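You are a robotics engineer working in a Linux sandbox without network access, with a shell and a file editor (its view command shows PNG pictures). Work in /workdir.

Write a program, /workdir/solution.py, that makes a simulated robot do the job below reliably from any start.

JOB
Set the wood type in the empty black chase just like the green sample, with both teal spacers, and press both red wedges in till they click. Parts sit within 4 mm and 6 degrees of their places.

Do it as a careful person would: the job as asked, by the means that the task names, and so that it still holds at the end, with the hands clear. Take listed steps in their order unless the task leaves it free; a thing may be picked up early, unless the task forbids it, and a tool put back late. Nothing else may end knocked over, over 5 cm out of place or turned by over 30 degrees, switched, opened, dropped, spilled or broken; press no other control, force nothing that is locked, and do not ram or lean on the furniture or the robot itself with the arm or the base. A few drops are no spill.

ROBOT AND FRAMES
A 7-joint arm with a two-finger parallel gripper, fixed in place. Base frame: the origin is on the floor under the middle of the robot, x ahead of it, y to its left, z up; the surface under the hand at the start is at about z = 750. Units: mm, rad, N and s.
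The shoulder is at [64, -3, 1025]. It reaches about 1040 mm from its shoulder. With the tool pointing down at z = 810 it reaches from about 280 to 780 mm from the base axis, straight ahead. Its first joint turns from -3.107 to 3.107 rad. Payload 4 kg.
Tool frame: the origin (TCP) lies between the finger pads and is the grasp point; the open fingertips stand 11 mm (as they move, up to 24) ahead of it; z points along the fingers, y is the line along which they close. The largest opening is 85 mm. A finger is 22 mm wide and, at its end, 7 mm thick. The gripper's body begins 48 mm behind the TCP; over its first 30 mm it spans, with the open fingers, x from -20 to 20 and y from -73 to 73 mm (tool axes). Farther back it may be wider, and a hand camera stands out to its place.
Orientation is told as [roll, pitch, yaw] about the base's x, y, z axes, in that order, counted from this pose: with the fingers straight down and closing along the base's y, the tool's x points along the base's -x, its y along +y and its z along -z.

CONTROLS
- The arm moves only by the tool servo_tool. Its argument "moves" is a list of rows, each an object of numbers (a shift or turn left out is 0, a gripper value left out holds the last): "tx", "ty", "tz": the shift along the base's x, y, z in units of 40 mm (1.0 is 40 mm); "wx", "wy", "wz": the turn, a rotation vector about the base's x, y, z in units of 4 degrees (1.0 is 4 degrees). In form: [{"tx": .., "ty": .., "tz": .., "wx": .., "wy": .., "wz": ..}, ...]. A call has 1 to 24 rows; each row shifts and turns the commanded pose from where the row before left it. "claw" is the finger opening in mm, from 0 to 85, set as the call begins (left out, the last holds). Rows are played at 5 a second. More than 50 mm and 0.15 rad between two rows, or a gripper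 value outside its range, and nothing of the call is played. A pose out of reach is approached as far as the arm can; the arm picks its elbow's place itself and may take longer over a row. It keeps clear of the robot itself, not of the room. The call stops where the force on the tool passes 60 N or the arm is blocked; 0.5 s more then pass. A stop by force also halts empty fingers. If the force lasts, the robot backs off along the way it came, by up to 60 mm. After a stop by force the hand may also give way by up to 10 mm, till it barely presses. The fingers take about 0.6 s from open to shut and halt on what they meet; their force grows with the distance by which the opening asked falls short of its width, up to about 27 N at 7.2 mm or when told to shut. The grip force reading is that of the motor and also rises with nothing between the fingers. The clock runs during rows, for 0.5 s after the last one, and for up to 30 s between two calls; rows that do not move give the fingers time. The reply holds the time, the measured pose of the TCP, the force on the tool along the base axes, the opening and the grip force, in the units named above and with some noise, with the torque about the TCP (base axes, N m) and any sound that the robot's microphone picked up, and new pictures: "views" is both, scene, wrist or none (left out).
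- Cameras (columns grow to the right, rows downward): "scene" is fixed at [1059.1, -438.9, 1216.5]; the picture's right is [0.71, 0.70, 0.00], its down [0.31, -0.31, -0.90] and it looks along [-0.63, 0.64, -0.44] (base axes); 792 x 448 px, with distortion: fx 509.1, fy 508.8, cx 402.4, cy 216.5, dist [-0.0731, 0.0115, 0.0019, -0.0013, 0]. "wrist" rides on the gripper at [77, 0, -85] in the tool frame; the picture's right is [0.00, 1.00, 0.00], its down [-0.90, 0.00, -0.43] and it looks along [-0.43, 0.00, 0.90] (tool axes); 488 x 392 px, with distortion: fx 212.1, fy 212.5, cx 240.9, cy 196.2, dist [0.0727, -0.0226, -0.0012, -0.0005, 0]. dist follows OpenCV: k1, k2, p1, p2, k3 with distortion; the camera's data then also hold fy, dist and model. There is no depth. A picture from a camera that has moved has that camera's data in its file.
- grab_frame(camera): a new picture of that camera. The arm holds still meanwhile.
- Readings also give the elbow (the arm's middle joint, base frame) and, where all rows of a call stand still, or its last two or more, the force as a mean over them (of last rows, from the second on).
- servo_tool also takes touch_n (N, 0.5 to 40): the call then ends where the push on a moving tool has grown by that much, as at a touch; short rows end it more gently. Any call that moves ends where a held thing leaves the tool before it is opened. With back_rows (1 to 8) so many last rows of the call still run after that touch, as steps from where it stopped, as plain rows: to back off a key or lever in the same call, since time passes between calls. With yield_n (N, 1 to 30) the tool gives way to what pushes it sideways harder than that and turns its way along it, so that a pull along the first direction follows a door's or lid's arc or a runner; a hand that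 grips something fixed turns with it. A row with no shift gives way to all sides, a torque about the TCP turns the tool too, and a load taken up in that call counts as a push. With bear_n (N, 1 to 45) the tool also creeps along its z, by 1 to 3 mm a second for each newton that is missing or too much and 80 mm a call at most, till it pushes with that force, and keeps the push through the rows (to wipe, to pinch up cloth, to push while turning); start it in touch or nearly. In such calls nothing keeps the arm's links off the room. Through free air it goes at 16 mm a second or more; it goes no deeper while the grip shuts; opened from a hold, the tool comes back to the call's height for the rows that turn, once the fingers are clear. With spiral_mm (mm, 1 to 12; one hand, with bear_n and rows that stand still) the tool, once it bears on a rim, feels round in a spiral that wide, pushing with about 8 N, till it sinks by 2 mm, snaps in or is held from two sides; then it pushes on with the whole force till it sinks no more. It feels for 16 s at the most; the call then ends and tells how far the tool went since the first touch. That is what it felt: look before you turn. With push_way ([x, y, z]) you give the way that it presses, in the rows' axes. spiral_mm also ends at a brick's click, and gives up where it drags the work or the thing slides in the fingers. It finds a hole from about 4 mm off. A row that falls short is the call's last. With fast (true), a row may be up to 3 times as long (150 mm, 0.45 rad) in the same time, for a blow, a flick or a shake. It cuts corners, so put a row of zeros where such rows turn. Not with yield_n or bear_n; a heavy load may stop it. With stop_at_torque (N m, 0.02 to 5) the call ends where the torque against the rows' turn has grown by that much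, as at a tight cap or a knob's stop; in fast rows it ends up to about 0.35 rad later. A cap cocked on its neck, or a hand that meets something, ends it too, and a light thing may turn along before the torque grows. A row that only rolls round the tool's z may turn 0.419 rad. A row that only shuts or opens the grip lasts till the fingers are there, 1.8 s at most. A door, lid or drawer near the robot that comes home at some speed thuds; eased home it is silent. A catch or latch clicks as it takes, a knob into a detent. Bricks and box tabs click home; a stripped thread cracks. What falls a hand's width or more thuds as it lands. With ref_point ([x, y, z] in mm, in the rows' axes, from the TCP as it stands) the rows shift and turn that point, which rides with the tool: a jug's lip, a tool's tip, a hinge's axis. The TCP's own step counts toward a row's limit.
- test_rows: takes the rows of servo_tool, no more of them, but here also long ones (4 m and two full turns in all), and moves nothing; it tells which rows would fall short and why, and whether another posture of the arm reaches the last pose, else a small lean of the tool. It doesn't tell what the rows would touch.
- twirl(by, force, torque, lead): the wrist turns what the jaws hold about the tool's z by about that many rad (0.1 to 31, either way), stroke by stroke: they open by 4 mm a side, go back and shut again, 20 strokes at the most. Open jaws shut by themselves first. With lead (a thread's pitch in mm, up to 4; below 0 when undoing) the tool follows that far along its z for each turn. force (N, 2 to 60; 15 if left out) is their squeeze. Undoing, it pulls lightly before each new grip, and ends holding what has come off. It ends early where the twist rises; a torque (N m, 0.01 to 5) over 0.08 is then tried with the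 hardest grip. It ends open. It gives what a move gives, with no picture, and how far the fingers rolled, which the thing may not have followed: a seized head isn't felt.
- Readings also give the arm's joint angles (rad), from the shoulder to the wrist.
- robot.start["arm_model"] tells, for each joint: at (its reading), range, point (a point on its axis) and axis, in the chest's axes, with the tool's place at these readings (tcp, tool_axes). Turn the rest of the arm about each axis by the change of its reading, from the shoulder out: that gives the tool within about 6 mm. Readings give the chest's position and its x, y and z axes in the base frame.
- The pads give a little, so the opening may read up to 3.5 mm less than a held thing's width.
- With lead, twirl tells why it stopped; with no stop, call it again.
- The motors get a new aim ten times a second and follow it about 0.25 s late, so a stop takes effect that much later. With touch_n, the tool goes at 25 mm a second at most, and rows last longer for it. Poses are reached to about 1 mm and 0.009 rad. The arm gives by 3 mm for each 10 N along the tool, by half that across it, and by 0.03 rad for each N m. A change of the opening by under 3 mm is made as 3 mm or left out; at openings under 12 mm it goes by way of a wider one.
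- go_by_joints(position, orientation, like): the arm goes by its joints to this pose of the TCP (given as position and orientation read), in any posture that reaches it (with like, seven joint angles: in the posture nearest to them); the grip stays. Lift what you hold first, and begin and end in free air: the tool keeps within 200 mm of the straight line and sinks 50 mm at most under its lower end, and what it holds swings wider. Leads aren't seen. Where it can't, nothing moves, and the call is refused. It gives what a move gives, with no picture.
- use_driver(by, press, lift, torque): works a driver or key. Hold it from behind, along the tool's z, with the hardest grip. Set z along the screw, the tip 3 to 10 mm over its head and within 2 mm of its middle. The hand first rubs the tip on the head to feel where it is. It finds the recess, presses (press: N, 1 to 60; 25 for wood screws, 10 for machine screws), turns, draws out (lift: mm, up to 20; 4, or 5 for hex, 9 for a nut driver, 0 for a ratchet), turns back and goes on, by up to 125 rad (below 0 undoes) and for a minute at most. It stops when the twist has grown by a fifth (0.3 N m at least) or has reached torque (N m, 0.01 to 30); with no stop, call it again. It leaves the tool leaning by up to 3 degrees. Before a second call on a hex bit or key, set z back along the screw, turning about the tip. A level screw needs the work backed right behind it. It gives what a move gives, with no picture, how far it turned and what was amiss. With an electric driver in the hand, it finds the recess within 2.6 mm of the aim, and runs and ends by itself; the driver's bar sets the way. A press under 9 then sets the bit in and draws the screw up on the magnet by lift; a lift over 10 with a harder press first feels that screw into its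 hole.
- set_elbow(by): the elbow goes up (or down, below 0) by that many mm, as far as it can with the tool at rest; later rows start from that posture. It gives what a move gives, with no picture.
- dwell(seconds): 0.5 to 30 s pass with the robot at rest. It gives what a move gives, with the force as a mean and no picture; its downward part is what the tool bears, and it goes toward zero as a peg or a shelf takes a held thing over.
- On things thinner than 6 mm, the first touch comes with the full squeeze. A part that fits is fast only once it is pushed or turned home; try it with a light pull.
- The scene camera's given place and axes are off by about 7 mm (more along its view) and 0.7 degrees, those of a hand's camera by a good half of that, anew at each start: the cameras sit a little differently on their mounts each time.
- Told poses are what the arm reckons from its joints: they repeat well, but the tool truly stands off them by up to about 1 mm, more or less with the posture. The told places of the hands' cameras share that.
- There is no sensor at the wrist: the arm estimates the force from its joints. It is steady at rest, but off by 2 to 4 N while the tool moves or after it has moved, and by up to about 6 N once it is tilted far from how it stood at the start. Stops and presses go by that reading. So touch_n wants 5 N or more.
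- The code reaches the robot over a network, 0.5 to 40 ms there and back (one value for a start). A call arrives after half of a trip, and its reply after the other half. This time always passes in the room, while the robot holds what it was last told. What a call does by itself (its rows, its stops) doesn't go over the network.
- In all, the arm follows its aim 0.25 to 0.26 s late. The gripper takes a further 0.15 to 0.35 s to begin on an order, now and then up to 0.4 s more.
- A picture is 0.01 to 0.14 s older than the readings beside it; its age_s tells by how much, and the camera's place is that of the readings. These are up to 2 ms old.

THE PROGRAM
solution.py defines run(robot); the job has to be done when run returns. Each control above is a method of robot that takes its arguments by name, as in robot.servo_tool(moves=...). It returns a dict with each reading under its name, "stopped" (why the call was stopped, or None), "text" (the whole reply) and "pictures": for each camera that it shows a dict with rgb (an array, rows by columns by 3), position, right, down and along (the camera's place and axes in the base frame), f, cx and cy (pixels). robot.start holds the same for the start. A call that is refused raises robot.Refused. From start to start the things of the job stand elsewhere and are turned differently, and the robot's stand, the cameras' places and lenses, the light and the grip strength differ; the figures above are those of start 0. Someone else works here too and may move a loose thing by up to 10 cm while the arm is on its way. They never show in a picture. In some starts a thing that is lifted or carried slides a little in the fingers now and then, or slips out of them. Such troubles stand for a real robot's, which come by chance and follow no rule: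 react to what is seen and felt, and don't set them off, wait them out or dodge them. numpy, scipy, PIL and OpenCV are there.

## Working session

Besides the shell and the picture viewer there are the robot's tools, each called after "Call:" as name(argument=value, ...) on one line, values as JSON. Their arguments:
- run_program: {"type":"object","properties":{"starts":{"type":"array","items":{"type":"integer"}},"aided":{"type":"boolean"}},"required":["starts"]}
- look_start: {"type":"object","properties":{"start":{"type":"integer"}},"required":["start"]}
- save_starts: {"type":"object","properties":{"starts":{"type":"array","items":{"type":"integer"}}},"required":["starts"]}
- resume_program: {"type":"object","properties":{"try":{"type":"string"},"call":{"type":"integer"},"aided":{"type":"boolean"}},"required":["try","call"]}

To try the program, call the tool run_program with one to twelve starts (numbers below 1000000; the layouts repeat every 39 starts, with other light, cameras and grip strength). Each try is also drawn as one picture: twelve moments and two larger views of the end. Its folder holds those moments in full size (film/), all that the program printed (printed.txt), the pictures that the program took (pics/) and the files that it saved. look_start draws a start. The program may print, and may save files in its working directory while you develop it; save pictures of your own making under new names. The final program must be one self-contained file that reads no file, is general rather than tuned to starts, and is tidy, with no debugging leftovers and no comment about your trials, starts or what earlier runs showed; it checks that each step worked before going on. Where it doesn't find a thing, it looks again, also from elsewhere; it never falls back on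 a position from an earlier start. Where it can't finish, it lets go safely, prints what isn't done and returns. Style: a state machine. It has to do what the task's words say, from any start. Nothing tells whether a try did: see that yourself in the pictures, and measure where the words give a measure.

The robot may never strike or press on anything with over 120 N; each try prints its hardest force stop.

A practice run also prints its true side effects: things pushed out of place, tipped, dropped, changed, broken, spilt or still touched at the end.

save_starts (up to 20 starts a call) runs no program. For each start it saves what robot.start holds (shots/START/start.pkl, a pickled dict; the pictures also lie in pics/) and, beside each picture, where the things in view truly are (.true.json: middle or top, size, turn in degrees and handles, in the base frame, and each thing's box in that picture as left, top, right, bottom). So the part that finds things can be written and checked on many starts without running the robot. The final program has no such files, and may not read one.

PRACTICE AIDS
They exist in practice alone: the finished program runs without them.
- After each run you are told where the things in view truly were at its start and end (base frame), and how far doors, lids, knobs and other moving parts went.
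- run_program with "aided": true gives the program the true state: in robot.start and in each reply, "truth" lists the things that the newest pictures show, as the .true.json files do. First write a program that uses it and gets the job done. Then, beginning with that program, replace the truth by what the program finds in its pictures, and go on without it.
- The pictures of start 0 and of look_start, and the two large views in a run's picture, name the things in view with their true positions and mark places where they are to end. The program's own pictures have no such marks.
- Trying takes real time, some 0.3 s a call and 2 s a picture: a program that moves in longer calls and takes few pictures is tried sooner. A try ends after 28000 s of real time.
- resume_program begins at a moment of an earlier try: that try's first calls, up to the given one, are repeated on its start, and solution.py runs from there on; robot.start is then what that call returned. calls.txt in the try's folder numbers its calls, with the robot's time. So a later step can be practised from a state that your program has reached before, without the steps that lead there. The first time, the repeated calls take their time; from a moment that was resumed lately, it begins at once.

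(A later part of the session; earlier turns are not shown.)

View /workdir/tmp/a.png

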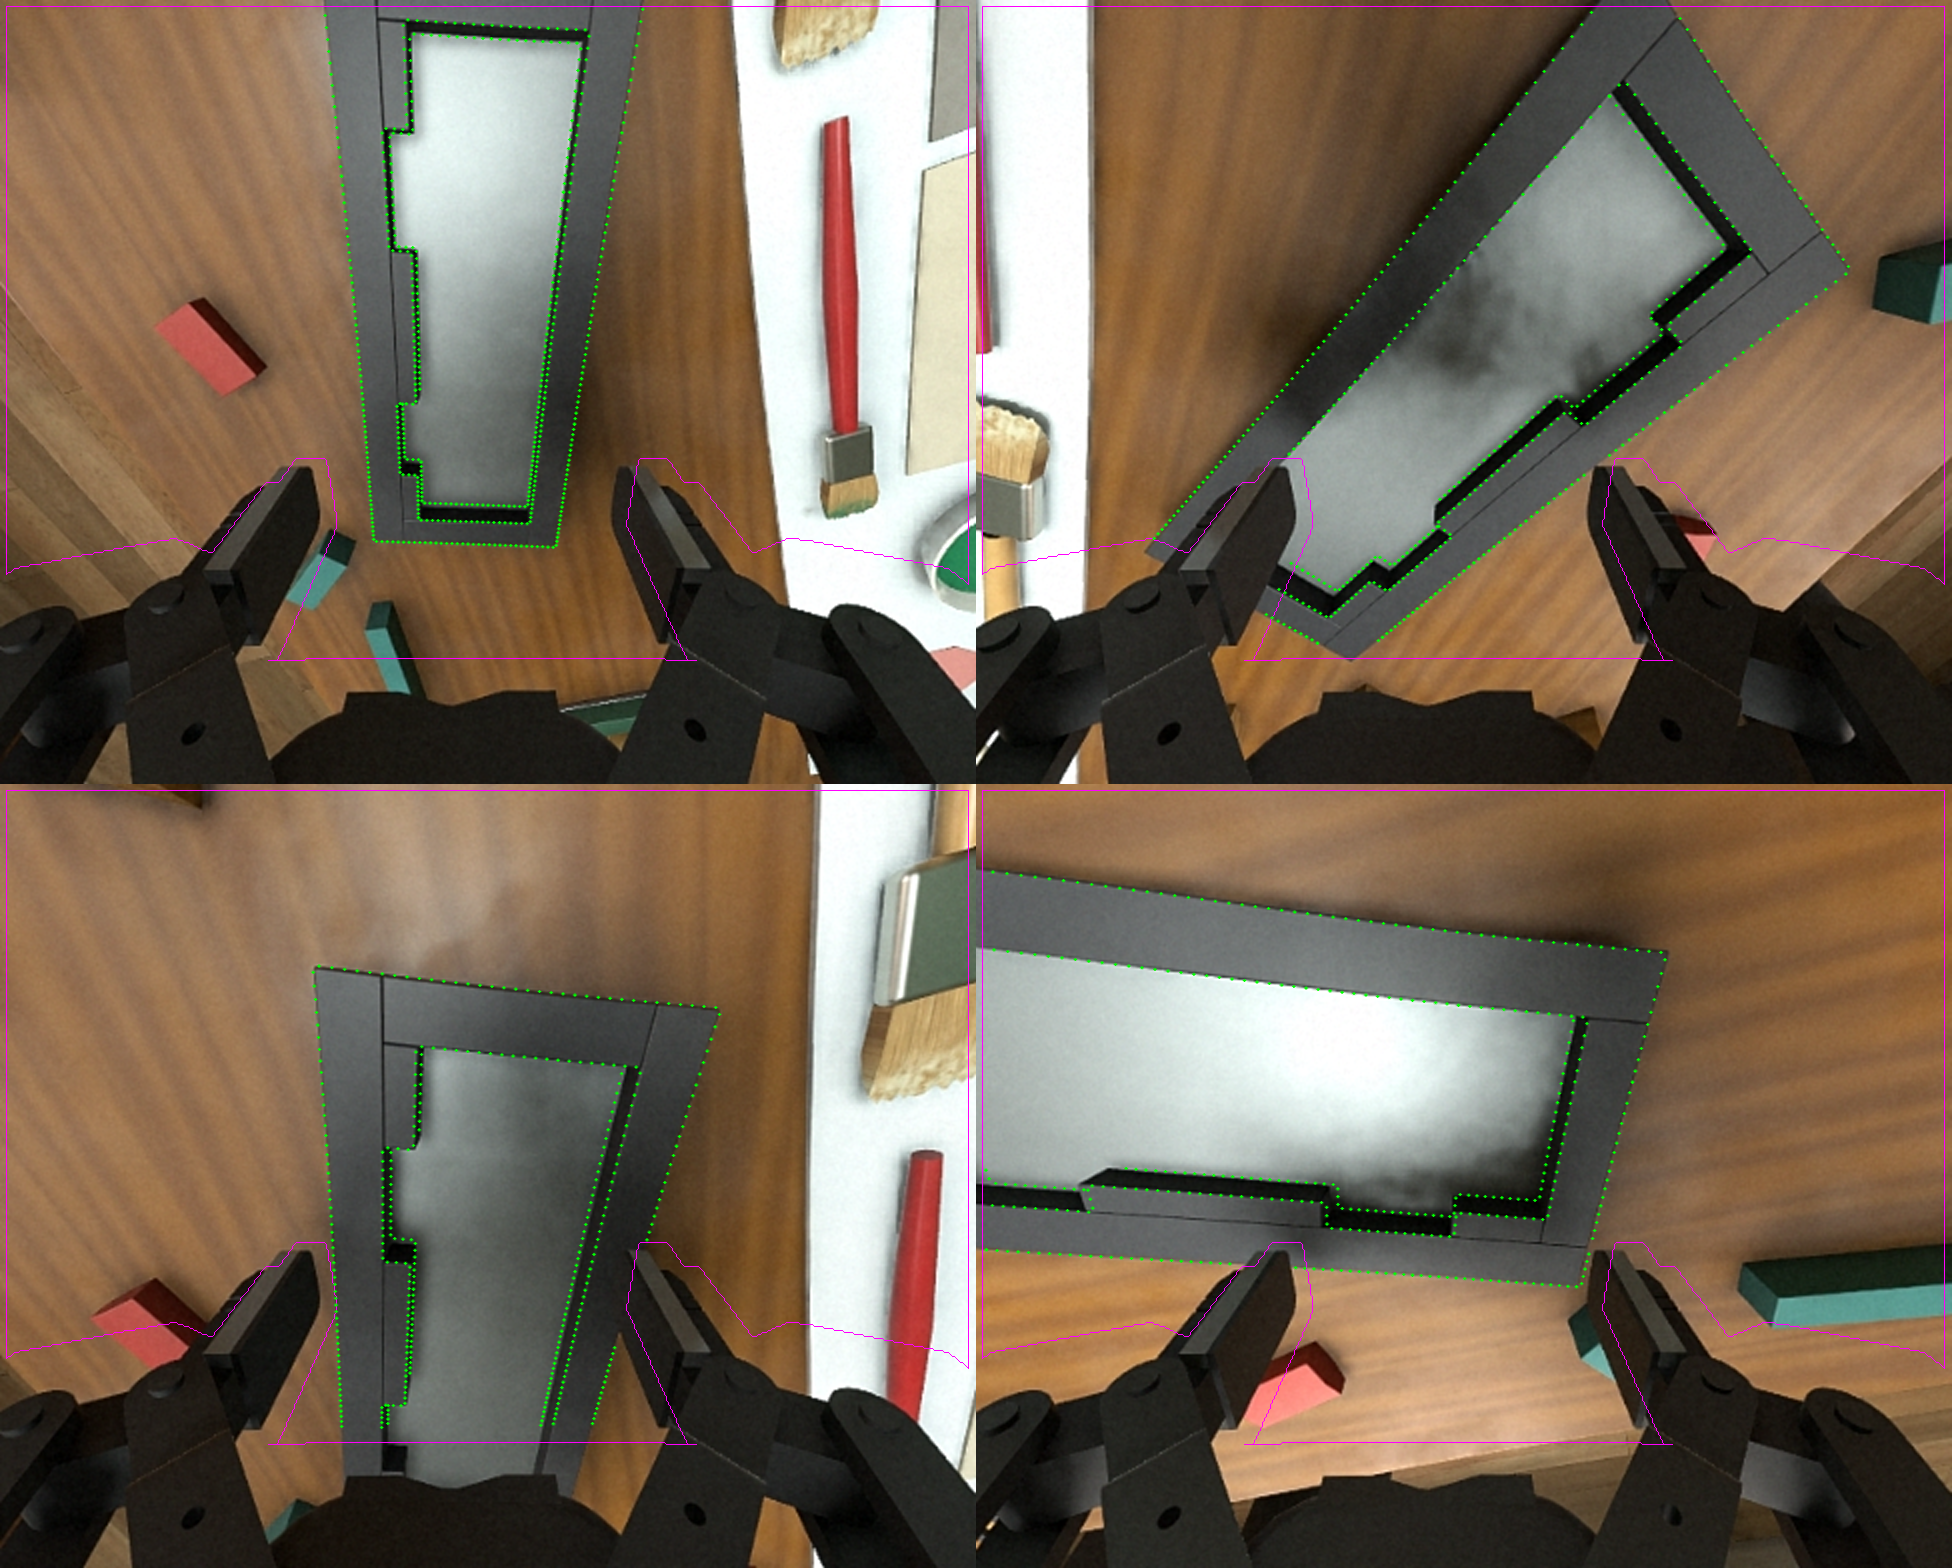

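```bash
cd /workdir; ls; ls src tmp runs; cat src/head.py src/a_geom.py src/b_model.py src/c_view.py
```

```text
__pycache__
devlib.py
pics
runs
shots
solution.py
src
start0
tmp
runs:
002_start1
004_start0
005_start0
006_start0
007_start0
008_start0
009_start20

src:
a_geom.py
b_model.py
c_view.py
head.py

tmp:
a.png
b.png
c.png
cal.pkl
chasefit.py
common.py
grid.py
lay.py
m0.png
m1.png
m2.png
m3.png
mont.py
rect.py
from collections import namedtuple
from functools import cached_property, lru_cache

import cv2
import numpy as np
from numpy.linalg import inv, norm
from scipy.optimize import least_squares
from scipy.spatial import ConvexHull, cKDTree
from scipy.spatial.transform import Rotation
# ---------------------------------------------------------------- geometry

def turn(vector):
    """Rotation matrix, or a stack of them, of a rotation vector."""
    return Rotation.from_rotvec(vector).as_matrix()


def turn_vector(matrix):
    return Rotation.from_matrix(matrix).as_rotvec()


def frame(position=(0, 0, 0), rotation=None):
    pose = np.eye(4)
    pose[:3, 3] = position
    if rotation is not None:
        pose[:3, :3] = rotation
    return pose


def shift(x=0.0, y=0.0, z=0.0):
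    return frame((x, y, z))


def spin(x=0.0, y=0.0, z=0.0):
    return frame(rotation=turn([x, y, z]))


def twist(vector):
    """Pose, or a stack of poses, of [shift, rotation vector]."""
    vector = np.asarray(vector, float)
    pose = np.zeros(vector.shape[:-1] + (4, 4))
    pose[..., :3, :3] = turn(vector[..., 3:])
    pose[..., :3, 3] = vector[..., :3]
    pose[..., 3, 3] = 1
    return pose


def untwist(pose):
    return np.r_[pose[:3, 3], turn_vector(pose[:3, :3])]


def carry(pose, points):
    """Points of a frame as seen from its parent; pose may be a stack."""
    return points @ np.swapaxes(pose[..., :3, :3], -1, -2) + (
        pose[..., None, :3, 3] if pose.ndim > 2 else pose[:3, 3])


def unit(vectors):
    return vectors / np.maximum(norm(vectors, axis=-1, keepdims=True), 1e-9)


def wrap(angle):
    return (angle + np.pi) % (2 * np.pi) - np.pi


def heading(pose):
    return np.arctan2(pose[1, 0], pose[0, 0])


def grid(*axes):
    return np.stack(np.meshgrid(*axes, indexing="ij"), -1).reshape(-1, len(axes))


def span(half, step):
    count = int(round(half / step))
    return np.arange(-count, count + 1) * step


class Solid:
    """A convex prism: an outline in two axes, drawn out along the third."""

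    def __init__(self, outline, low, high, axis=2):
        outline = np.array(outline, float)
        near, far = (np.insert(outline, axis, end, axis=1) for end in (low, high))
        self.corners = np.vstack([near, far])
        self.lines = loop(near) + loop(far) + list(zip(near, far))
        self.planes = np.unique(ConvexHull(self.corners).equations.round(6), axis=0)

    def depth(self, points):
        """How far the points lie inside; below zero outside."""
        return -(points @ self.planes[:, :3].T + self.planes[:, 3]).max(-1)

    def hides(self, points, eye, margin):
        start = points @ self.planes[:, :3].T + self.planes[:, 3] - margin
        rate = (eye - points) @ self.planes[:, :3].T
        rate[np.abs(rate) < 1e-9] = 1e-9
        cross = -start / rate
        return np.where(rate < 0, cross, 0).max(1).clip(0) < np.where(rate > 0, cross, 1).min(1)


def loop(points):
    return list(zip(points, np.roll(points, -1, 0)))


def box(x0, x1, y0, y1, z0, z1):
    return Solid([(x0, y0), (x1, y0), (x1, y1), (x0, y1)], z0, z1)


def level(outline, z):
    return loop(np.insert(np.array(outline, float), 2, z, axis=1))


def sample_lines(lines, step):
    """Points along the lines, with each one's direction and its line's number."""
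    points, ways, numbers = [], [], []
    for number, (a, b) in enumerate(lines):
        count = max(1, int(round(norm(b - a) / step)))
        points += [a + (b - a) * (k + 0.5) / count for k in range(count)]
        ways += [unit(b - a)] * count
        numbers += [number] * count
    return np.array(points), np.array(ways), np.array(numbers)


class Shape:
    """A rigid thing: the solids that fill it and the edges that show in pictures."""

    def __init__(self, solids, lines, step=2.5):
        self.solids = solids
        self.points, self.ways, self.numbers = sample_lines(lines, step)
        self.corners = np.vstack([solid.corners for solid in solids])
        self.size = np.ptp(self.corners, axis=0)
        self.middle = (self.corners.max(0) + self.corners.min(0)) / 2
CAMERA = frame((77, 0, -85), Rotation.from_matrix(np.array(
    [[0, 1, 0], [-0.903, 0, -0.43], [-0.43, 0, 0.903]]).T).as_matrix())
NUDGE_SIZES = np.array([0.1] * 3 + [0.001] * 3)
NUDGES = twist(np.diag(NUDGE_SIZES))


def fingertip(gap):
    """How far the fingertips stand ahead of the TCP at an opening."""
    return 11 + 55.4 * (np.sqrt(1 - (gap / 114.3 - 0.085) ** 2) - 0.752)


@lru_cache(maxsize=None)
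def _finger_solids(gap):
    half, tip = gap / 2, fingertip(gap)
    solids = [box(-20, 20, -44, 44, -105, -48)]
    for side in (-1, 1):
        solids += [
            box(-11, 11, side * half, side * (half + 7), tip - 38, tip),
            box(-8, 8, side * (half + 7), side * (half + 13), tip - 38, tip - 6),
            Solid([(side * y, z) for y, z in ((half + 1, tip - 42), (half + 12, tip - 37), (half + 33, tip - 43),
                                             (0.15 * gap + 64, tip - 108), (5, -80))], -20, 20, axis=0)]
    return solids


def finger_solids(gap):
    return _finger_solids(round(gap))
# ---------------------------------------------------------------- pictures

class View:
    """One picture of the hand camera, with the pose it was taken from."""

    def __init__(self, picture, gap, mount):
        self.image = np.asarray(picture["rgb"], np.float32)
        axes = np.array([picture["right"], picture["down"], picture["along"]], float).T
        self.told = frame(picture["position"], Rotation.from_matrix(axes).as_matrix())
        self.tool = self.told @ inv(CAMERA)
        self.focal = np.array([picture["f"], picture.get("fy", picture["f"])], float)
        self.centre = np.array([picture["cx"], picture["cy"]], float)
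        self.dist = np.array(picture.get("dist", [0] * 5), float)
        self.gap = gap
        self.mount = mount

    @property
    def pose(self):
        return self.told @ self.mount

    @property
    def eye(self):
        return self.pose[:3, 3]

    def project(self, points):
        local = carry(inv(self.pose), points)
        flat = local[..., :2] / np.maximum(local[..., 2:], 1.0)
        x, y = flat[..., 0].clip(-1.8, 1.8), flat[..., 1].clip(-1.5, 1.5)
        k1, k2, p1, p2, k3 = self.dist
        r2 = np.minimum(x * x + y * y, 2.6)
        gain = 1 + r2 * (k1 + r2 * (k2 + r2 * k3))
        return np.stack([x * gain + 2 * p1 * x * y + p2 * (r2 + 2 * x * x),
                         y * gain + p1 * (r2 + 2 * y * y) + 2 * p2 * x * y],
                        -1) * self.focal + self.centre

    def pixels(self, spots, source=None, mode=cv2.INTER_CUBIC):
        spots = spots.astype(np.float32)
        return cv2.remap(self.image if source is None else source, spots[..., 0], spots[..., 1],
                         mode, borderMode=cv2.BORDER_REPLICATE)

    @cached_property
    def clear(self):
        """Mask of the pixels that the hand leaves free."""
        mask = np.zeros(self.image.shape[:2], np.uint8)
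        mask[3:-3, 3:-3] = 1
        for solid in finger_solids(self.gap):
            points = sample_lines(solid.lines, 6.0)[0]
            points = carry(self.tool, np.vstack([points, solid.corners]))
            spots = self.project(points[carry(inv(self.pose), points)[:, 2] > 15])
            cv2.fillConvexPoly(mask, cv2.convexHull(spots.round().astype(np.int32)), 0)
        return mask

    def look_up(self, table, spots):
        columns = np.rint(spots[..., 0]).astype(int).clip(0, table.shape[1] - 1)
        rows = np.rint(spots[..., 1]).astype(int).clip(0, table.shape[0] - 1)
        return table[rows, columns]

    def sees(self, points, blockers=()):
        """Which points are in the picture, hidden neither by the hand nor by (shape, pose)s."""
        spots = self.project(points)
        height, width = self.image.shape[:2]
        seen = ((spots > 4) & (spots < [width - 5, height - 5])).all(-1)
        groups = [(finger_solids(self.gap), self.tool, 1.2)]
        groups += [(shape.solids, pose, -0.05) for shape, pose in blockers]
        for solids, pose, margin in groups:
            back = inv(pose)
            local, eye = carry(back, points), carry(back, self.eye)
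            for solid in solids:
                seen[seen] = ~solid.hides(local[seen], eye, margin)
        return seen

    @cached_property
    def slopes(self):
        """Direction of the colour edges, of length 1 where they are strong."""
        smooth = cv2.GaussianBlur(self.image, (0, 0), 0.9)
        dx, dy = (cv2.Sobel(smooth, -1, *order) / 8 for order in ((1, 0), (0, 1)))
        xx, xy, yy = (dx * dx).sum(2), (dx * dy).sum(2), (dy * dy).sum(2)
        angle = 0.5 * np.arctan2(2 * xy, xx - yy)
        power = np.hypot(2 * xy, xx - yy)
        strength = power / (power + 36) * self.clear
        return np.dstack([np.cos(angle), np.sin(angle)]) * strength[..., None]

    def normals(self, points, ways):
        spots = self.project(points)
        along = unit(self.project(points + 0.5 * ways) - spots)
        return spots, along[..., ::-1] * [1, -1]

    def edges_near(self, spots, normals, reach):
        """Offset of the nearest strong edge along each normal, and its contrast."""
        steps = span(reach + 1, 0.5)
        line = spots[:, None] + steps[:, None] * normals[:, None]
        along = (normals[:, ::-1] * [1, -1])[:, None]
        profile = sum(self.pixels(line + k * along) for k in (-1, 0, 1)) / 3
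        slope = norm(profile[:, 2:] - profile[:, :-2], axis=2)
        left, mid, right = slope[:, :-2], slope[:, 1:-1], slope[:, 2:]
        worth = np.where((mid >= left) & (mid > right), np.sqrt(mid), 0)
        worth = worth * np.exp(-0.5 * (steps[2:-2] / reach) ** 2)
        best = np.arange(len(spots)), worth.argmax(1)
        bend = np.minimum(left[best] - 2 * mid[best] + right[best], -1e-6)
        offset = steps[2:-2][best[1]] + 0.25 * (left[best] - right[best]) / bend
        found = worth[best] > 0
        return np.where(found, offset, 0), np.where(found, mid[best], 0)


Fit = namedtuple("Fit", "pose support count spread")


def edge_matches(view, shape, pose, blockers, reach):
    """The shape's visible edge points, matched to the edges of the picture."""
    points = carry(pose, shape.points)
    chosen = np.flatnonzero(view.sees(points, [(shape, pose), *blockers]))
    if len(chosen) < 4:
        return None
    spots, normals = view.normals(points[chosen], shape.ways[chosen] @ pose[:3, :3].T)
    offset, contrast = view.edges_near(spots, normals, reach)
    weight = (contrast ** 2 / (contrast ** 2 + 12 ** 2)) * (contrast > 4)
    a, b = cKDTree(spots).query_pairs(4.0, output_type="ndarray").T
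    apart = np.abs(((spots[a] - spots[b]) * normals[a]).sum(1))
    crowded = ((shape.numbers[chosen[a]] != shape.numbers[chosen[b]]) & (apart > 0.6)
               & (apart < 2.6) & (np.abs((normals[a] * normals[b]).sum(1)) > 0.97))
    weight[np.r_[a[crowded], b[crowded]]] *= 0.15
    return chosen, normals, offset, weight


def fit(shape, pose, views, doubt, blockers=(), reaches=(3, 2, 1.5, 1.2), anchor=None, axes=None):
    """Move a shape till its edges lie on those in the pictures.

    doubt holds six standard deviations (shifts, turns) about the anchor pose, along the axes
    of the frame `axes`: by default the base's axes at the shape's middle.
    """
    anchor = pose if anchor is None else anchor
    axes = frame(carry(anchor, shape.middle)) if axes is None else axes
    back = inv(axes)
    prior = np.diag(1 / np.array(doubt, float) ** 2)
    for reach in reaches:
        rows, gaps, weights = [np.zeros((0, 6))], [np.zeros(0)], [np.zeros(0)]
        for view in views:
            matches = edge_matches(view, shape, pose, blockers, reach)
            if matches is not None:
                chosen, normals, offset, weight = matches
                points = carry(pose, shape.points[chosen])
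                moved = view.project(carry(axes @ NUDGES @ back, points)) - view.project(points)
                rows.append((moved * normals).sum(2).T / NUDGE_SIZES)
                gaps.append(offset)
                weights.append(weight)
        rows, gaps, weights = np.vstack(rows), np.concatenate(gaps), np.concatenate(weights)
        drift = untwist(back @ pose @ inv(anchor) @ axes)
        step = np.zeros(6)
        for softness in (0.6, 0.4, 0.3, 0.3):
            trust = weights / (1 + ((gaps - rows @ step) / (softness * reach)) ** 2) ** 2 / 0.5 ** 2
            normal = rows.T @ (rows * trust[:, None]) + prior
            step = np.linalg.solve(normal, rows.T @ (trust * gaps) - prior @ drift)
        pose = axes @ twist(step) @ back @ pose
    hits = (np.abs(gaps - rows @ step) < 0.7) & (weights > 0.02)
    return Fit(pose, hits.mean() if len(hits) else 0.0, len(hits), np.sqrt(np.diag(inv(normal))))


def edge_score(view, shape, poses, seen):
    """For each of a stack of poses, how well the edge points `seen` lie on the picture's edges."""
    ways = shape.ways[seen] @ np.swapaxes(poses[:, :3, :3], 1, 2)
    spots, normals = view.normals(carry(poses, shape.points[seen]), ways)
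    slopes = view.look_up(view.slopes, spots)
    return ((slopes * normals).sum(2) ** 4 / np.maximum((slopes ** 2).sum(2), 1e-3) ** 1.5).sum(1)
```

```bash
cd /workdir; cat devlib.py; cat tmp/common.py; cat tmp/chasefit.py; cat tmp/lay.py; cat tmp/rect.py; cat tmp/grid.py; cat solution.py
```

```text
import numpy as np, pickle, math
from scipy.spatial.transform import Rotation as Rot
R0=np.diag([-1.,1,-1])
def rpy2R(o): return Rot.from_euler('xyz',o).as_matrix()@R0
def Rz(a): return Rot.from_rotvec([0,0,a]).as_matrix()
def tool(yaw,tilt=0):
    # tilt>0: camera side goes up
    return Rz(yaw)@Rot.from_rotvec([0,tilt,0]).as_matrix()@R0
class Arm:
    def __init__(s,robot):
        s.r=robot; s.take(robot.start); s.log=[]
    def take(s,rep):
        s.rep=rep; s.p=np.array(rep['position'],float); s.R=rpy2R(rep['orientation']); s.q=np.array(rep['joint angles'])
        return rep
    def rows(s,p,R,step=45,rstep=0.14,turn=None):
        d=np.array(p,float)-s.p
        w=Rot.from_matrix(R@s.R.T).as_rotvec()
        n=max(1,int(np.ceil(max(np.linalg.norm(d)/step,np.linalg.norm(w)/rstep))))
        return [dict(zip(('tx','ty','tz','wx','wy','wz'),map(float,np.r_[d/n/40,w/n/np.radians(4)]))) for i in range(n)]
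    def go(s,p,R,step=45,rstep=0.14,**k):
        rows=s.rows(p,R,step,rstep)
        while rows:
            rep=s.take(s.r.servo_tool(moves=rows[:24],**k)); rows=rows[24:]
            if rep['stopped']: print('STOP',rep['stopped']); break
        print('go',np.round(p,1),'->',s.p,'err',np.round(s.p-p,2),np.round(Rot.from_matrix(s.R@R.T).as_rotvec(),4),'q',s.q,'F',rep['contact_force'],'t',rep['time'])
        return rep
    def snap(s,cam='wrist'):
        rep=s.r.grab_frame(camera=cam)
        s.log.append(rep); return rep
    def save(s,name='log.pkl'): pickle.dump(s.log,open(name,'wb'))

class Kin:
    def __init__(s,start):
        m=start['arm_model']; s.at=np.array(m['at']); s.lim=np.array(m['range'])
        A=np.array(start['chest axes']).T; c=np.array(start['chest position'])
        s.pt=np.array(m['point'])@A.T+c; ax=np.array(m['axis'])@A.T; s.ax=ax/np.linalg.norm(ax,axis=1)[:,None]
        s.tcp=A@m['tcp']+c; s.R=A@np.array(m['tool_axes']).T
    def fk(s,q):
        R=np.eye(3);t=np.zeros(3);P=[];W=[]
        Rs=Rot.from_rotvec(s.ax*(q-s.at)[:,None]).as_matrix()
        for i in range(7):
            P.append(R@s.pt[i]+t);W.append(R@s.ax[i])
            t=t+R@(s.pt[i]-Rs[i]@s.pt[i]);R=R@Rs[i]
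        return R@s.tcp+t,R@s.R,np.array(P),np.array(W)
    def ik(s,p,R,q):
        q=np.array(q,float);k=[0,1,3,4,5,6]
        for i in range(100):
            a,B,P,W=s.fk(q)
            e=np.r_[(p-a)/300,Rot.from_matrix(R@B.T).as_rotvec()]
            J=np.vstack([np.cross(W,a-P).T/300,W.T])[:,k]
            d=J.T@np.linalg.solve(J@J.T+1e-3*np.eye(6),e)
            q[k]+=d/max(1,np.abs(d).max()/0.3)
            if np.linalg.norm(e)<1e-4:break
        return q
def R2rpy(R): return Rot.from_matrix(R@R0.T).as_euler('xyz').tolist()
def wrap(a): return (a+np.pi)%(2*np.pi)-np.pi
def gbj(a,K,p,R,claw=None):
    p=np.array(p,float)
    az=np.arctan2(p[1],p[0]-60); yaw=R2rpy(R)[2]
    q=K.ik(p,R,[az,.6,0,1.5,0,1,wrap(yaw-az+np.pi)])
    q[6]=np.clip(q[6],-3,3)
    a.take(a.r.go_by_joints(position=p.tolist(),orientation=R2rpy(R),like=q.tolist()))
def settle(a,**k): a.take(a.r.servo_tool(moves=[dict(tx=0)]*3,**k))
def shot(a,cam='wrist',tag=None):
    settle(a); r=a.r.grab_frame(camera=cam); a.log.append(dict(pic=r['pictures'][cam],rep={k:v for k,v in a.rep.items() if k!='pictures'},tag=tag,truth=r.get('truth')))
import glob,json,pickle,sys,os,time
for f in ('head','a_geom','b_model','c_view'): exec(open(f'/workdir/src/{f}.py').read())
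np.set_printoptions(suppress=True,linewidth=200,precision=3)
def loadpic(f):
    p=json.load(open(f[:-4]+'.json')); p['rgb']=cv2.imread(f)[...,::-1].copy(); return p
def overlay(view,items,s=2,mask=True):
    im=cv2.resize(view.image[...,::-1].astype(np.uint8),None,fx=s,fy=s,interpolation=cv2.INTER_CUBIC)
    if mask:
        for c in cv2.findContours(view.clear,cv2.RETR_LIST,cv2.CHAIN_APPROX_NONE)[0]: cv2.polylines(im,[c*s],True,(255,0,255),1)
    for shape,pose in items:
        P=carry(pose,shape.points); P=P[view.sees(P,items)]
        for u in view.project(P): cv2.circle(im,tuple(np.rint(((u+.5)*s-.5)*8).astype(int).tolist()),8,(0,255,0),-1,cv2.LINE_AA,3)
    return im
def tile(ims,nc,out='/workdir/tmp/a.png'):
    ims=list(ims); H=max(i.shape[0] for i in ims);W=max(i.shape[1] for i in ims)
    ims=[np.pad(i,((0,H-i.shape[0]),(0,W-i.shape[1]),(0,0))) for i in ims]
    while len(ims)%nc: ims.append(np.zeros_like(ims[0]))
    cv2.imwrite(out,np.vstack([np.hstack(ims[i:i+nc]) for i in range(0,len(ims),nc)]))
exec(open('/workdir/tmp/common.py').read())
def chase(d):
    X,Y,x,yb,yf,yl,p0,p1,h,fl=d
    inner=[(-x,yb),(x,yb),(x,yl),(p1,yl),(p1,yf),(p0,yf),(p0,yl),(-p0,yl),(-p0,yf),(-p1,yf),(-p1,yl),(-x,yl)]
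    solids=[box(-X,X,yb,Y,0,h),box(-X,X,-Y,yf,0,h),box(-X,-x,-Y,Y,0,h),box(x,X,-Y,Y,0,h),box(-p0,p0,-Y,yl,0,h),box(p1,X,-Y,yl,0,h),box(-X,-p1,-Y,yl,0,h)]
    return Shape(solids,level([(-X,-Y),(X,-Y),(X,Y),(-X,Y)],h)+level(inner,h)+level(inner,fl),3.0)
d0=np.array([121,51,105,35,-35,-26,34.5,75.5,17,3.])
fs=sorted(glob.glob('/workdir/runs/008_start0/pics/*wrist.png'))[1:]
mount=np.eye(4)
V=[View(loadpic(f),85,mount) for f in fs[:16]]
T=shift(566,219,750)@spin(z=np.radians(-65))
sh=chase(d0)
def solo(sh,v,T):
    seen=np.flatnonzero(v.sees(carry(T,sh.points),[(sh,T)]))[::4]
    g=grid(span(7,1),span(7,1),span(6,1.5),[0],[0],span(.012,.012)); P=T@twist(g)
    return fit(sh,P[edge_score(v,sh,P,seen).argmax()],[v],[10,10,10,.03,.03,.1],reaches=(4,3,2,1.5,1.2,1.2))
F=[solo(sh,v,T) for v in V]
for f in F: print(untwist(inv(T)@f.pose)*[1,1,1,57.3,57.3,57.3],round(f.support,2),f.count,f.spread*[1,1,1,57.3,57.3,57.3])
C=[inv(v.pose)@f.pose for v,f in zip(V,F)]
pts=np.array([[x,y,17] for x in (-60,60) for y in (-40,40)])
def res(x): return np.concatenate([(carry(v.told@twist(x[:6])@c,pts)-carry(T@twist(x[6:]),pts)).ravel() for v,c in zip(V,C)]+[x[:3]/4*.3])
r=least_squares(res,np.zeros(12),loss='soft_l1',f_scale=.5); print(r.x)
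mount[:]=twist(r.x[:6]); T=T@twist(r.x[6:])
F=[fit(sh,T,[v],[10,10,10,.03,.03,.1]) for v in V]
for f in F: print(untwist(inv(T)@f.pose)*[1,1,1,57.3,57.3,57.3],round(f.support,2),f.count)
pickle.dump((mount,T,[f.pose for f in F]),open('/workdir/tmp/cal.pkl','wb'))
tile([overlay(V[i],[(sh,F[i].pose)]) for i in (0,5,9,14)],2)
import json,pickle,numpy as np,cv2
def things(s):
    T={}
    for c in ('scene','wrist'):
        for t in json.load(open(f'/workdir/shots/{s}/pics/000_{c}.true.json'))['things']:
            T[(t['name'],tuple(t['centre']))]=t
    return list(T.values())
def box(t):
    sx,sy,sz=t['size']
    if t['tilt']==90: sy=sz
    a=np.radians(t['yaw']);R=np.array([[np.cos(a),-np.sin(a)],[np.sin(a),np.cos(a)]])
    return np.array([[1,1],[-1,1],[-1,-1],[1,-1]])*[sx/2,sy/2]@R.T+t['centre'][:2]
if __name__=='__main__':
    ims=[]
    M=np.array([[1,-1],[1,1]])/2**.5
    for s in range(39):
        im=np.full((240,480,3),255,np.uint8)
        f=lambda p:((p@M.T*[1,-1]+[500,850])*0.35).astype(np.int32)
        for r in (733,): 
            cv2.circle(im,tuple(map(int,f(np.array([0,0.])))),int((r+62)*.35),(200,200,200),1)
        for t in things(s):
            n=t['name']; c=(0,0,255) if 'wedge' in n else (160,160,0) if 'spacing' in n else (0,140,220) if 'letter' in n else (0,0,0) if 'black' in n else (0,150,0) if 'sample' in n else (255,0,255) if t['foot_top_z'][1]>775 else (190,190,190)
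            cv2.polylines(im,[f(box(t))],True,c,1,cv2.LINE_AA)
            if 'black' in n:
                b=f(box(t)); cv2.line(im,tuple(map(int,b[2])),tuple(map(int,b[3])),(0,0,255),2)
        cv2.putText(im,str(s),(5,20),0,0.7,(0,0,0),2); cv2.rectangle(im,(0,0),(479,239),(0,0,0),1)
        ims.append(im)
    ims.append(ims[0]*0)
    cv2.imwrite('/workdir/tmp/a.png',np.vstack([np.hstack(ims[i:i+4]) for i in range(0,40,4)]))
    names={}
    for s in range(39):
        for t in things(s): names.setdefault(t['name'],[]).append(list(np.array(t['centre'][:2])@M.T)+[t['foot_top_z'][1]])
    for n,v in names.items(): v=np.array(v);print(n,len(v),v.min(0).round(),v.max(0).round())
import numpy as np, cv2, pickle,sys
sys.path.insert(0,'/workdir')
from devlib import *
def proj(pic,P):
    R=np.array([pic['right'],pic['down'],pic['along']])
    c=(P-pic['position'])@R.T
    x=c[...,0]/c[...,2]; y=c[...,1]/c[...,2]
    k1,k2,p1,p2,k3=pic['dist']; r=x*x+y*y
    g=1+k1*r+k2*r*r+k3*r**3
    return np.stack([pic['f']*(x*g+2*p1*x*y+p2*(r+2*x*x))+pic['cx'],pic['fy']*(y*g+p1*(r+2*y*y)+2*p2*x*y)+pic['cy']],-1)
def top(pic,c,yaw,z,w,h,s):
    u=(np.arange(int(w*s))+.5)/s-w/2; v=h/2-(np.arange(int(h*s))+.5)/s
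    U,V=np.meshgrid(u,v)
    P=np.stack([U,V,0*U],-1)@Rz(yaw).T+[c[0],c[1],z]
    m=proj(pic,P).astype(np.float32)
    return cv2.remap(pic['rgb'][...,::-1].copy(),m[...,0],m[...,1],cv2.INTER_CUBIC)
if __name__=='__main__':
    L=pickle.load(open('runs/004_start0/log.pkl','rb'))
    P=[list(l['pictures'].values())[0] for l in L]
    ims=[top(P[i],[566,219],np.radians(-65),767,270,130,6) for i in (0,2)]+[top(P[12],[868,-72],np.radians(-45),773,270,130,6)]
    cv2.imwrite('tmp/a.png',np.vstack(ims))
import sys,cv2,numpy as np
out=sys.argv[1]; sc=float(sys.argv[2]); nc=int(sys.argv[3]); fs=sys.argv[4:]
ims=[]
for f in fs:
    im=cv2.imread(f); im=cv2.resize(im,None,fx=sc,fy=sc,interpolation=cv2.INTER_CUBIC if sc>1 else cv2.INTER_AREA)
    cv2.putText(im,f.split('/')[-1][:-4],(5,18),0,0.6,(0,255,255),2); ims.append(im)
H=max(i.shape[0] for i in ims);W=max(i.shape[1] for i in ims)
ims=[np.pad(i,((0,H-i.shape[0]),(0,W-i.shape[1]),(0,0))) for i in ims]
while len(ims)%nc: ims.append(np.zeros_like(ims[0]))
cv2.imwrite(out,np.vstack([np.hstack(ims[i:i+nc]) for i in range(0,len(ims),nc)]))
import sys,os,time
sys.path.insert(0,'/workdir')
from devlib import *
def run(robot):
    a=Arm(robot); K=Kin(robot.start)
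    c=robot.start['pictures']['scene']; print(c['position'],c['along'])
    p=c['position']+np.array(c['along'])*300; p[2]=975
    y0=np.arctan2(c['along'][1],c['along'][0])-np.pi*2
    print(p)
    gbj(a,K,p,tool(y0+np.pi/2))
    for g,y in ((50,np.pi/2),(85,np.pi),(50,np.pi),(0,np.pi),(22,np.pi),(0,np.pi*1.5)):
        a.go(p,tool(y0+y),claw=g); shot(a,'scene',tag='hand'); shot(a,tag='hand')
    a.save()
```

View /workdir/start0/pics/000_scene.png

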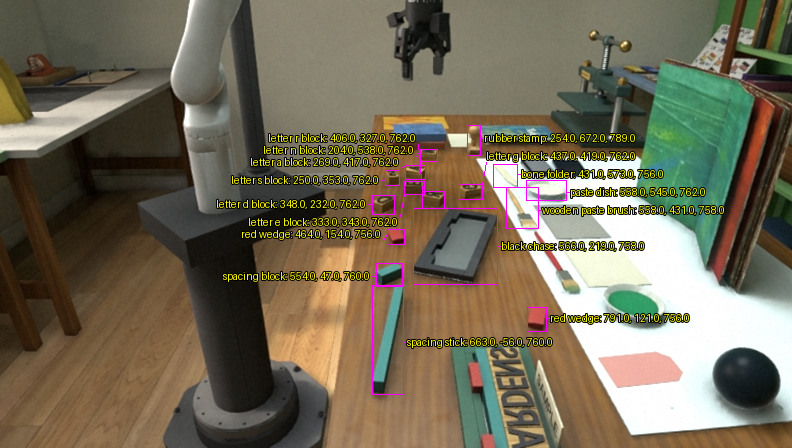

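```bash
cd /workdir; ls runs/008_start0/pics | head -130 | tr '\n' ' '; cat shots/0/pics/000_scene.true.json | head -c 3500; python tmp/grid.py tmp/a.png 1 4 $(ls runs/008_start0/pics/*wrist.png | sed -n '2p;6p;10p;14p;18p;22p;26p;30p;34p;38p;42p;46p;50p;54p;55p;56p')
```

```text
000_scene.json 000_scene.png 000_wrist.json 000_wrist.png 006_wrist.json 006_wrist.png 009_wrist.json 009_wrist.png 013_wrist.json 013_wrist.png 017_wrist.json 017_wrist.png 023_wrist.json 023_wrist.png 027_wrist.json 027_wrist.png 030_wrist.json 030_wrist.png 034_wrist.json 034_wrist.png 040_wrist.json 040_wrist.png 044_wrist.json 044_wrist.png 048_wrist.json 048_wrist.png 051_wrist.json 051_wrist.png 058_wrist.json 058_wrist.png 062_wrist.json 062_wrist.png 066_wrist.json 066_wrist.png 069_wrist.json 069_wrist.png 076_wrist.json 076_wrist.png 080_wrist.json 080_wrist.png 084_wrist.json 084_wrist.png 087_wrist.json 087_wrist.png 094_wrist.json 094_wrist.png 097_wrist.json 097_wrist.png 101_wrist.json 101_wrist.png 104_wrist.json 104_wrist.png 110_wrist.json 110_wrist.png 114_wrist.json 114_wrist.png 117_wrist.json 117_wrist.png 121_wrist.json 121_wrist.png 127_wrist.json 127_wrist.png 130_wrist.json 130_wrist.png 134_wrist.json 134_wrist.png 137_wrist.json 137_wrist.png 143_wrist.json 143_wrist.png 146_wrist.json 146_wrist.png 150_wrist.json 150_wrist.png 153_wrist.json 153_wrist.png 159_wrist.json 159_wrist.png 162_wrist.json 162_wrist.png 166_wrist.json 166_wrist.png 169_wrist.json 169_wrist.png 175_wrist.json 175_wrist.png 178_wrist.json 178_wrist.png 181_wrist.json 181_wrist.png 185_wrist.json 185_wrist.png 190_wrist.json 190_wrist.png 194_wrist.json 194_wrist.png 197_wrist.json 197_wrist.png 200_wrist.json 200_wrist.png 206_wrist.json 206_wrist.png 209_wrist.json 209_wrist.png 212_wrist.json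 212_wrist.png 216_wrist.json 216_wrist.png 221_wrist.json 221_wrist.png 224_wrist.json 224_wrist.png 228_wrist.json 228_wrist.png 231_wrist.json 231_wrist.png {"time_s": 0.0, "things": [{"name": "black chase", "centre": [566.0, 219.0, 758.0], "size": [242.0, 102.0, 17.0], "yaw": -65.0, "tilt": 0, "foot_top_z": [750.0, 767.0], "box": [413, 208, 497, 284]}, {"name": "letter d block", "centre": [348.0, 232.0, 762.0], "size": [28.0, 42.0, 23.0], "yaw": 7.0, "tilt": 0, "foot_top_z": [750.0, 773.0], "box": [372, 195, 394, 214]}, {"name": "letter g block", "centre": [437.0, 419.0, 762.0], "size": [29.0, 42.0, 23.0], "yaw": -22.0, "tilt": 0, "foot_top_z": [750.0, 773.0], "box": [459, 184, 482, 199]}, {"name": "letter s block", "centre": [250.0, 353.0, 762.0], "size": [24.0, 42.0, 23.0], "yaw": -121.0, "tilt": 0, "foot_top_z": [750.0, 773.0], "box": [385, 170, 399, 185]}, {"name": "letter a block", "centre": [269.0, 417.0, 762.0], "size": [32.0, 42.0, 23.0], "yaw": 111.0, "tilt": 0, "foot_top_z": [750.0, 773.0], "box": [405, 165, 425, 179]}, {"name": "letter n block", "centre": [204.0, 538.0, 762.0], "size": [30.0, 42.0, 23.0], "yaw": 126.0, "tilt": 0, "foot_top_z": [750.0, 773.0], "box": [420, 149, 437, 161]}, {"name": "letter e block", "centre": [333.0, 343.0, 762.0], "size": [21.0, 42.0, 23.0], "yaw": -50.0, "tilt": 0, "foot_top_z": [750.0, 773.0], "box": [404, 181, 424, 194]}, {"name": "letter r block", "centre": [406.0, 327.0, 762.0], "size": [26.0, 42.0, 23.0], "yaw": 109.0, "tilt": 0, "foot_top_z": [750.0, 773.0], "box": [422, 191, 444, 208]}, {"name": "spacing block", "centre": [554.0, 47.0, 760.0], "size": [18.0, 42.0, 20.0], "yaw": 173.0, "tilt": 0, "foot_top_z": [750.0, 770.0], "box": [376, 263, 402, 286]}, {"name": "spacing stick", "centre": [663.0, -56.0, 760.0], "size":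 [209.0, 14.0, 20.0], "yaw": -52.0, "tilt": 0, "foot_top_z": [750.0, 770.0], "box": [372, 285, 403, 394]}, {"name": "red wedge", "centre": [464.0, 154.0, 756.0], "size": [40.0, 12.0, 23.0], "yaw": 149.0, "tilt": 90, "foot_top_z": [750.0, 762.0], "box": [387, 229, 404, 244]}, {"name": "red wedge", "centre": [791.0, 121.0, 756.0], "size": [40.0, 12.0, 23.0], "yaw": 115.0, "tilt": 90, "foot_top_z": [750.0, 762.0], "box": [527, 307, 546, 331]}, {"name": "wooden paste brush", "centre": [558.0, 431.0, 758.0], "size": [200.0, 30.0, 10.0], "yaw": -43.0, "tilt": 0, "foot_top_z": [753.0, 763.0], "box": [506, 187, 538, 228]}, {"name": "bone folder", "centre": [431.0, 573.0, 756.0], "size": [149.0, 22.0, 6.0], "yaw": -37.0, "tilt": 0, "foot_top_z": [753.0, 759.0], "box": [493, 164, 517, 187]}, {"name": "paste dish", "centre": [558.0, 545.0, 762.0], "size": [90.0, 88.0, 17.0], "yaw": -45.0, "tilt": 0, "foot_top_z": [753.0, 770.0], "box": [526, 180, 566, 200]}, {"name": "rubber stamp", "centre": [254.0, 672.0, 789.0], "size": [62.0, 32.0, 78.0], "yaw": -45.0, "tilt": 0, "foot_top_z": [750.0, 828.0], "handles": [[254.0, 672.0, 811.0]], "box": [467, 125, 480, 155]}]}
```

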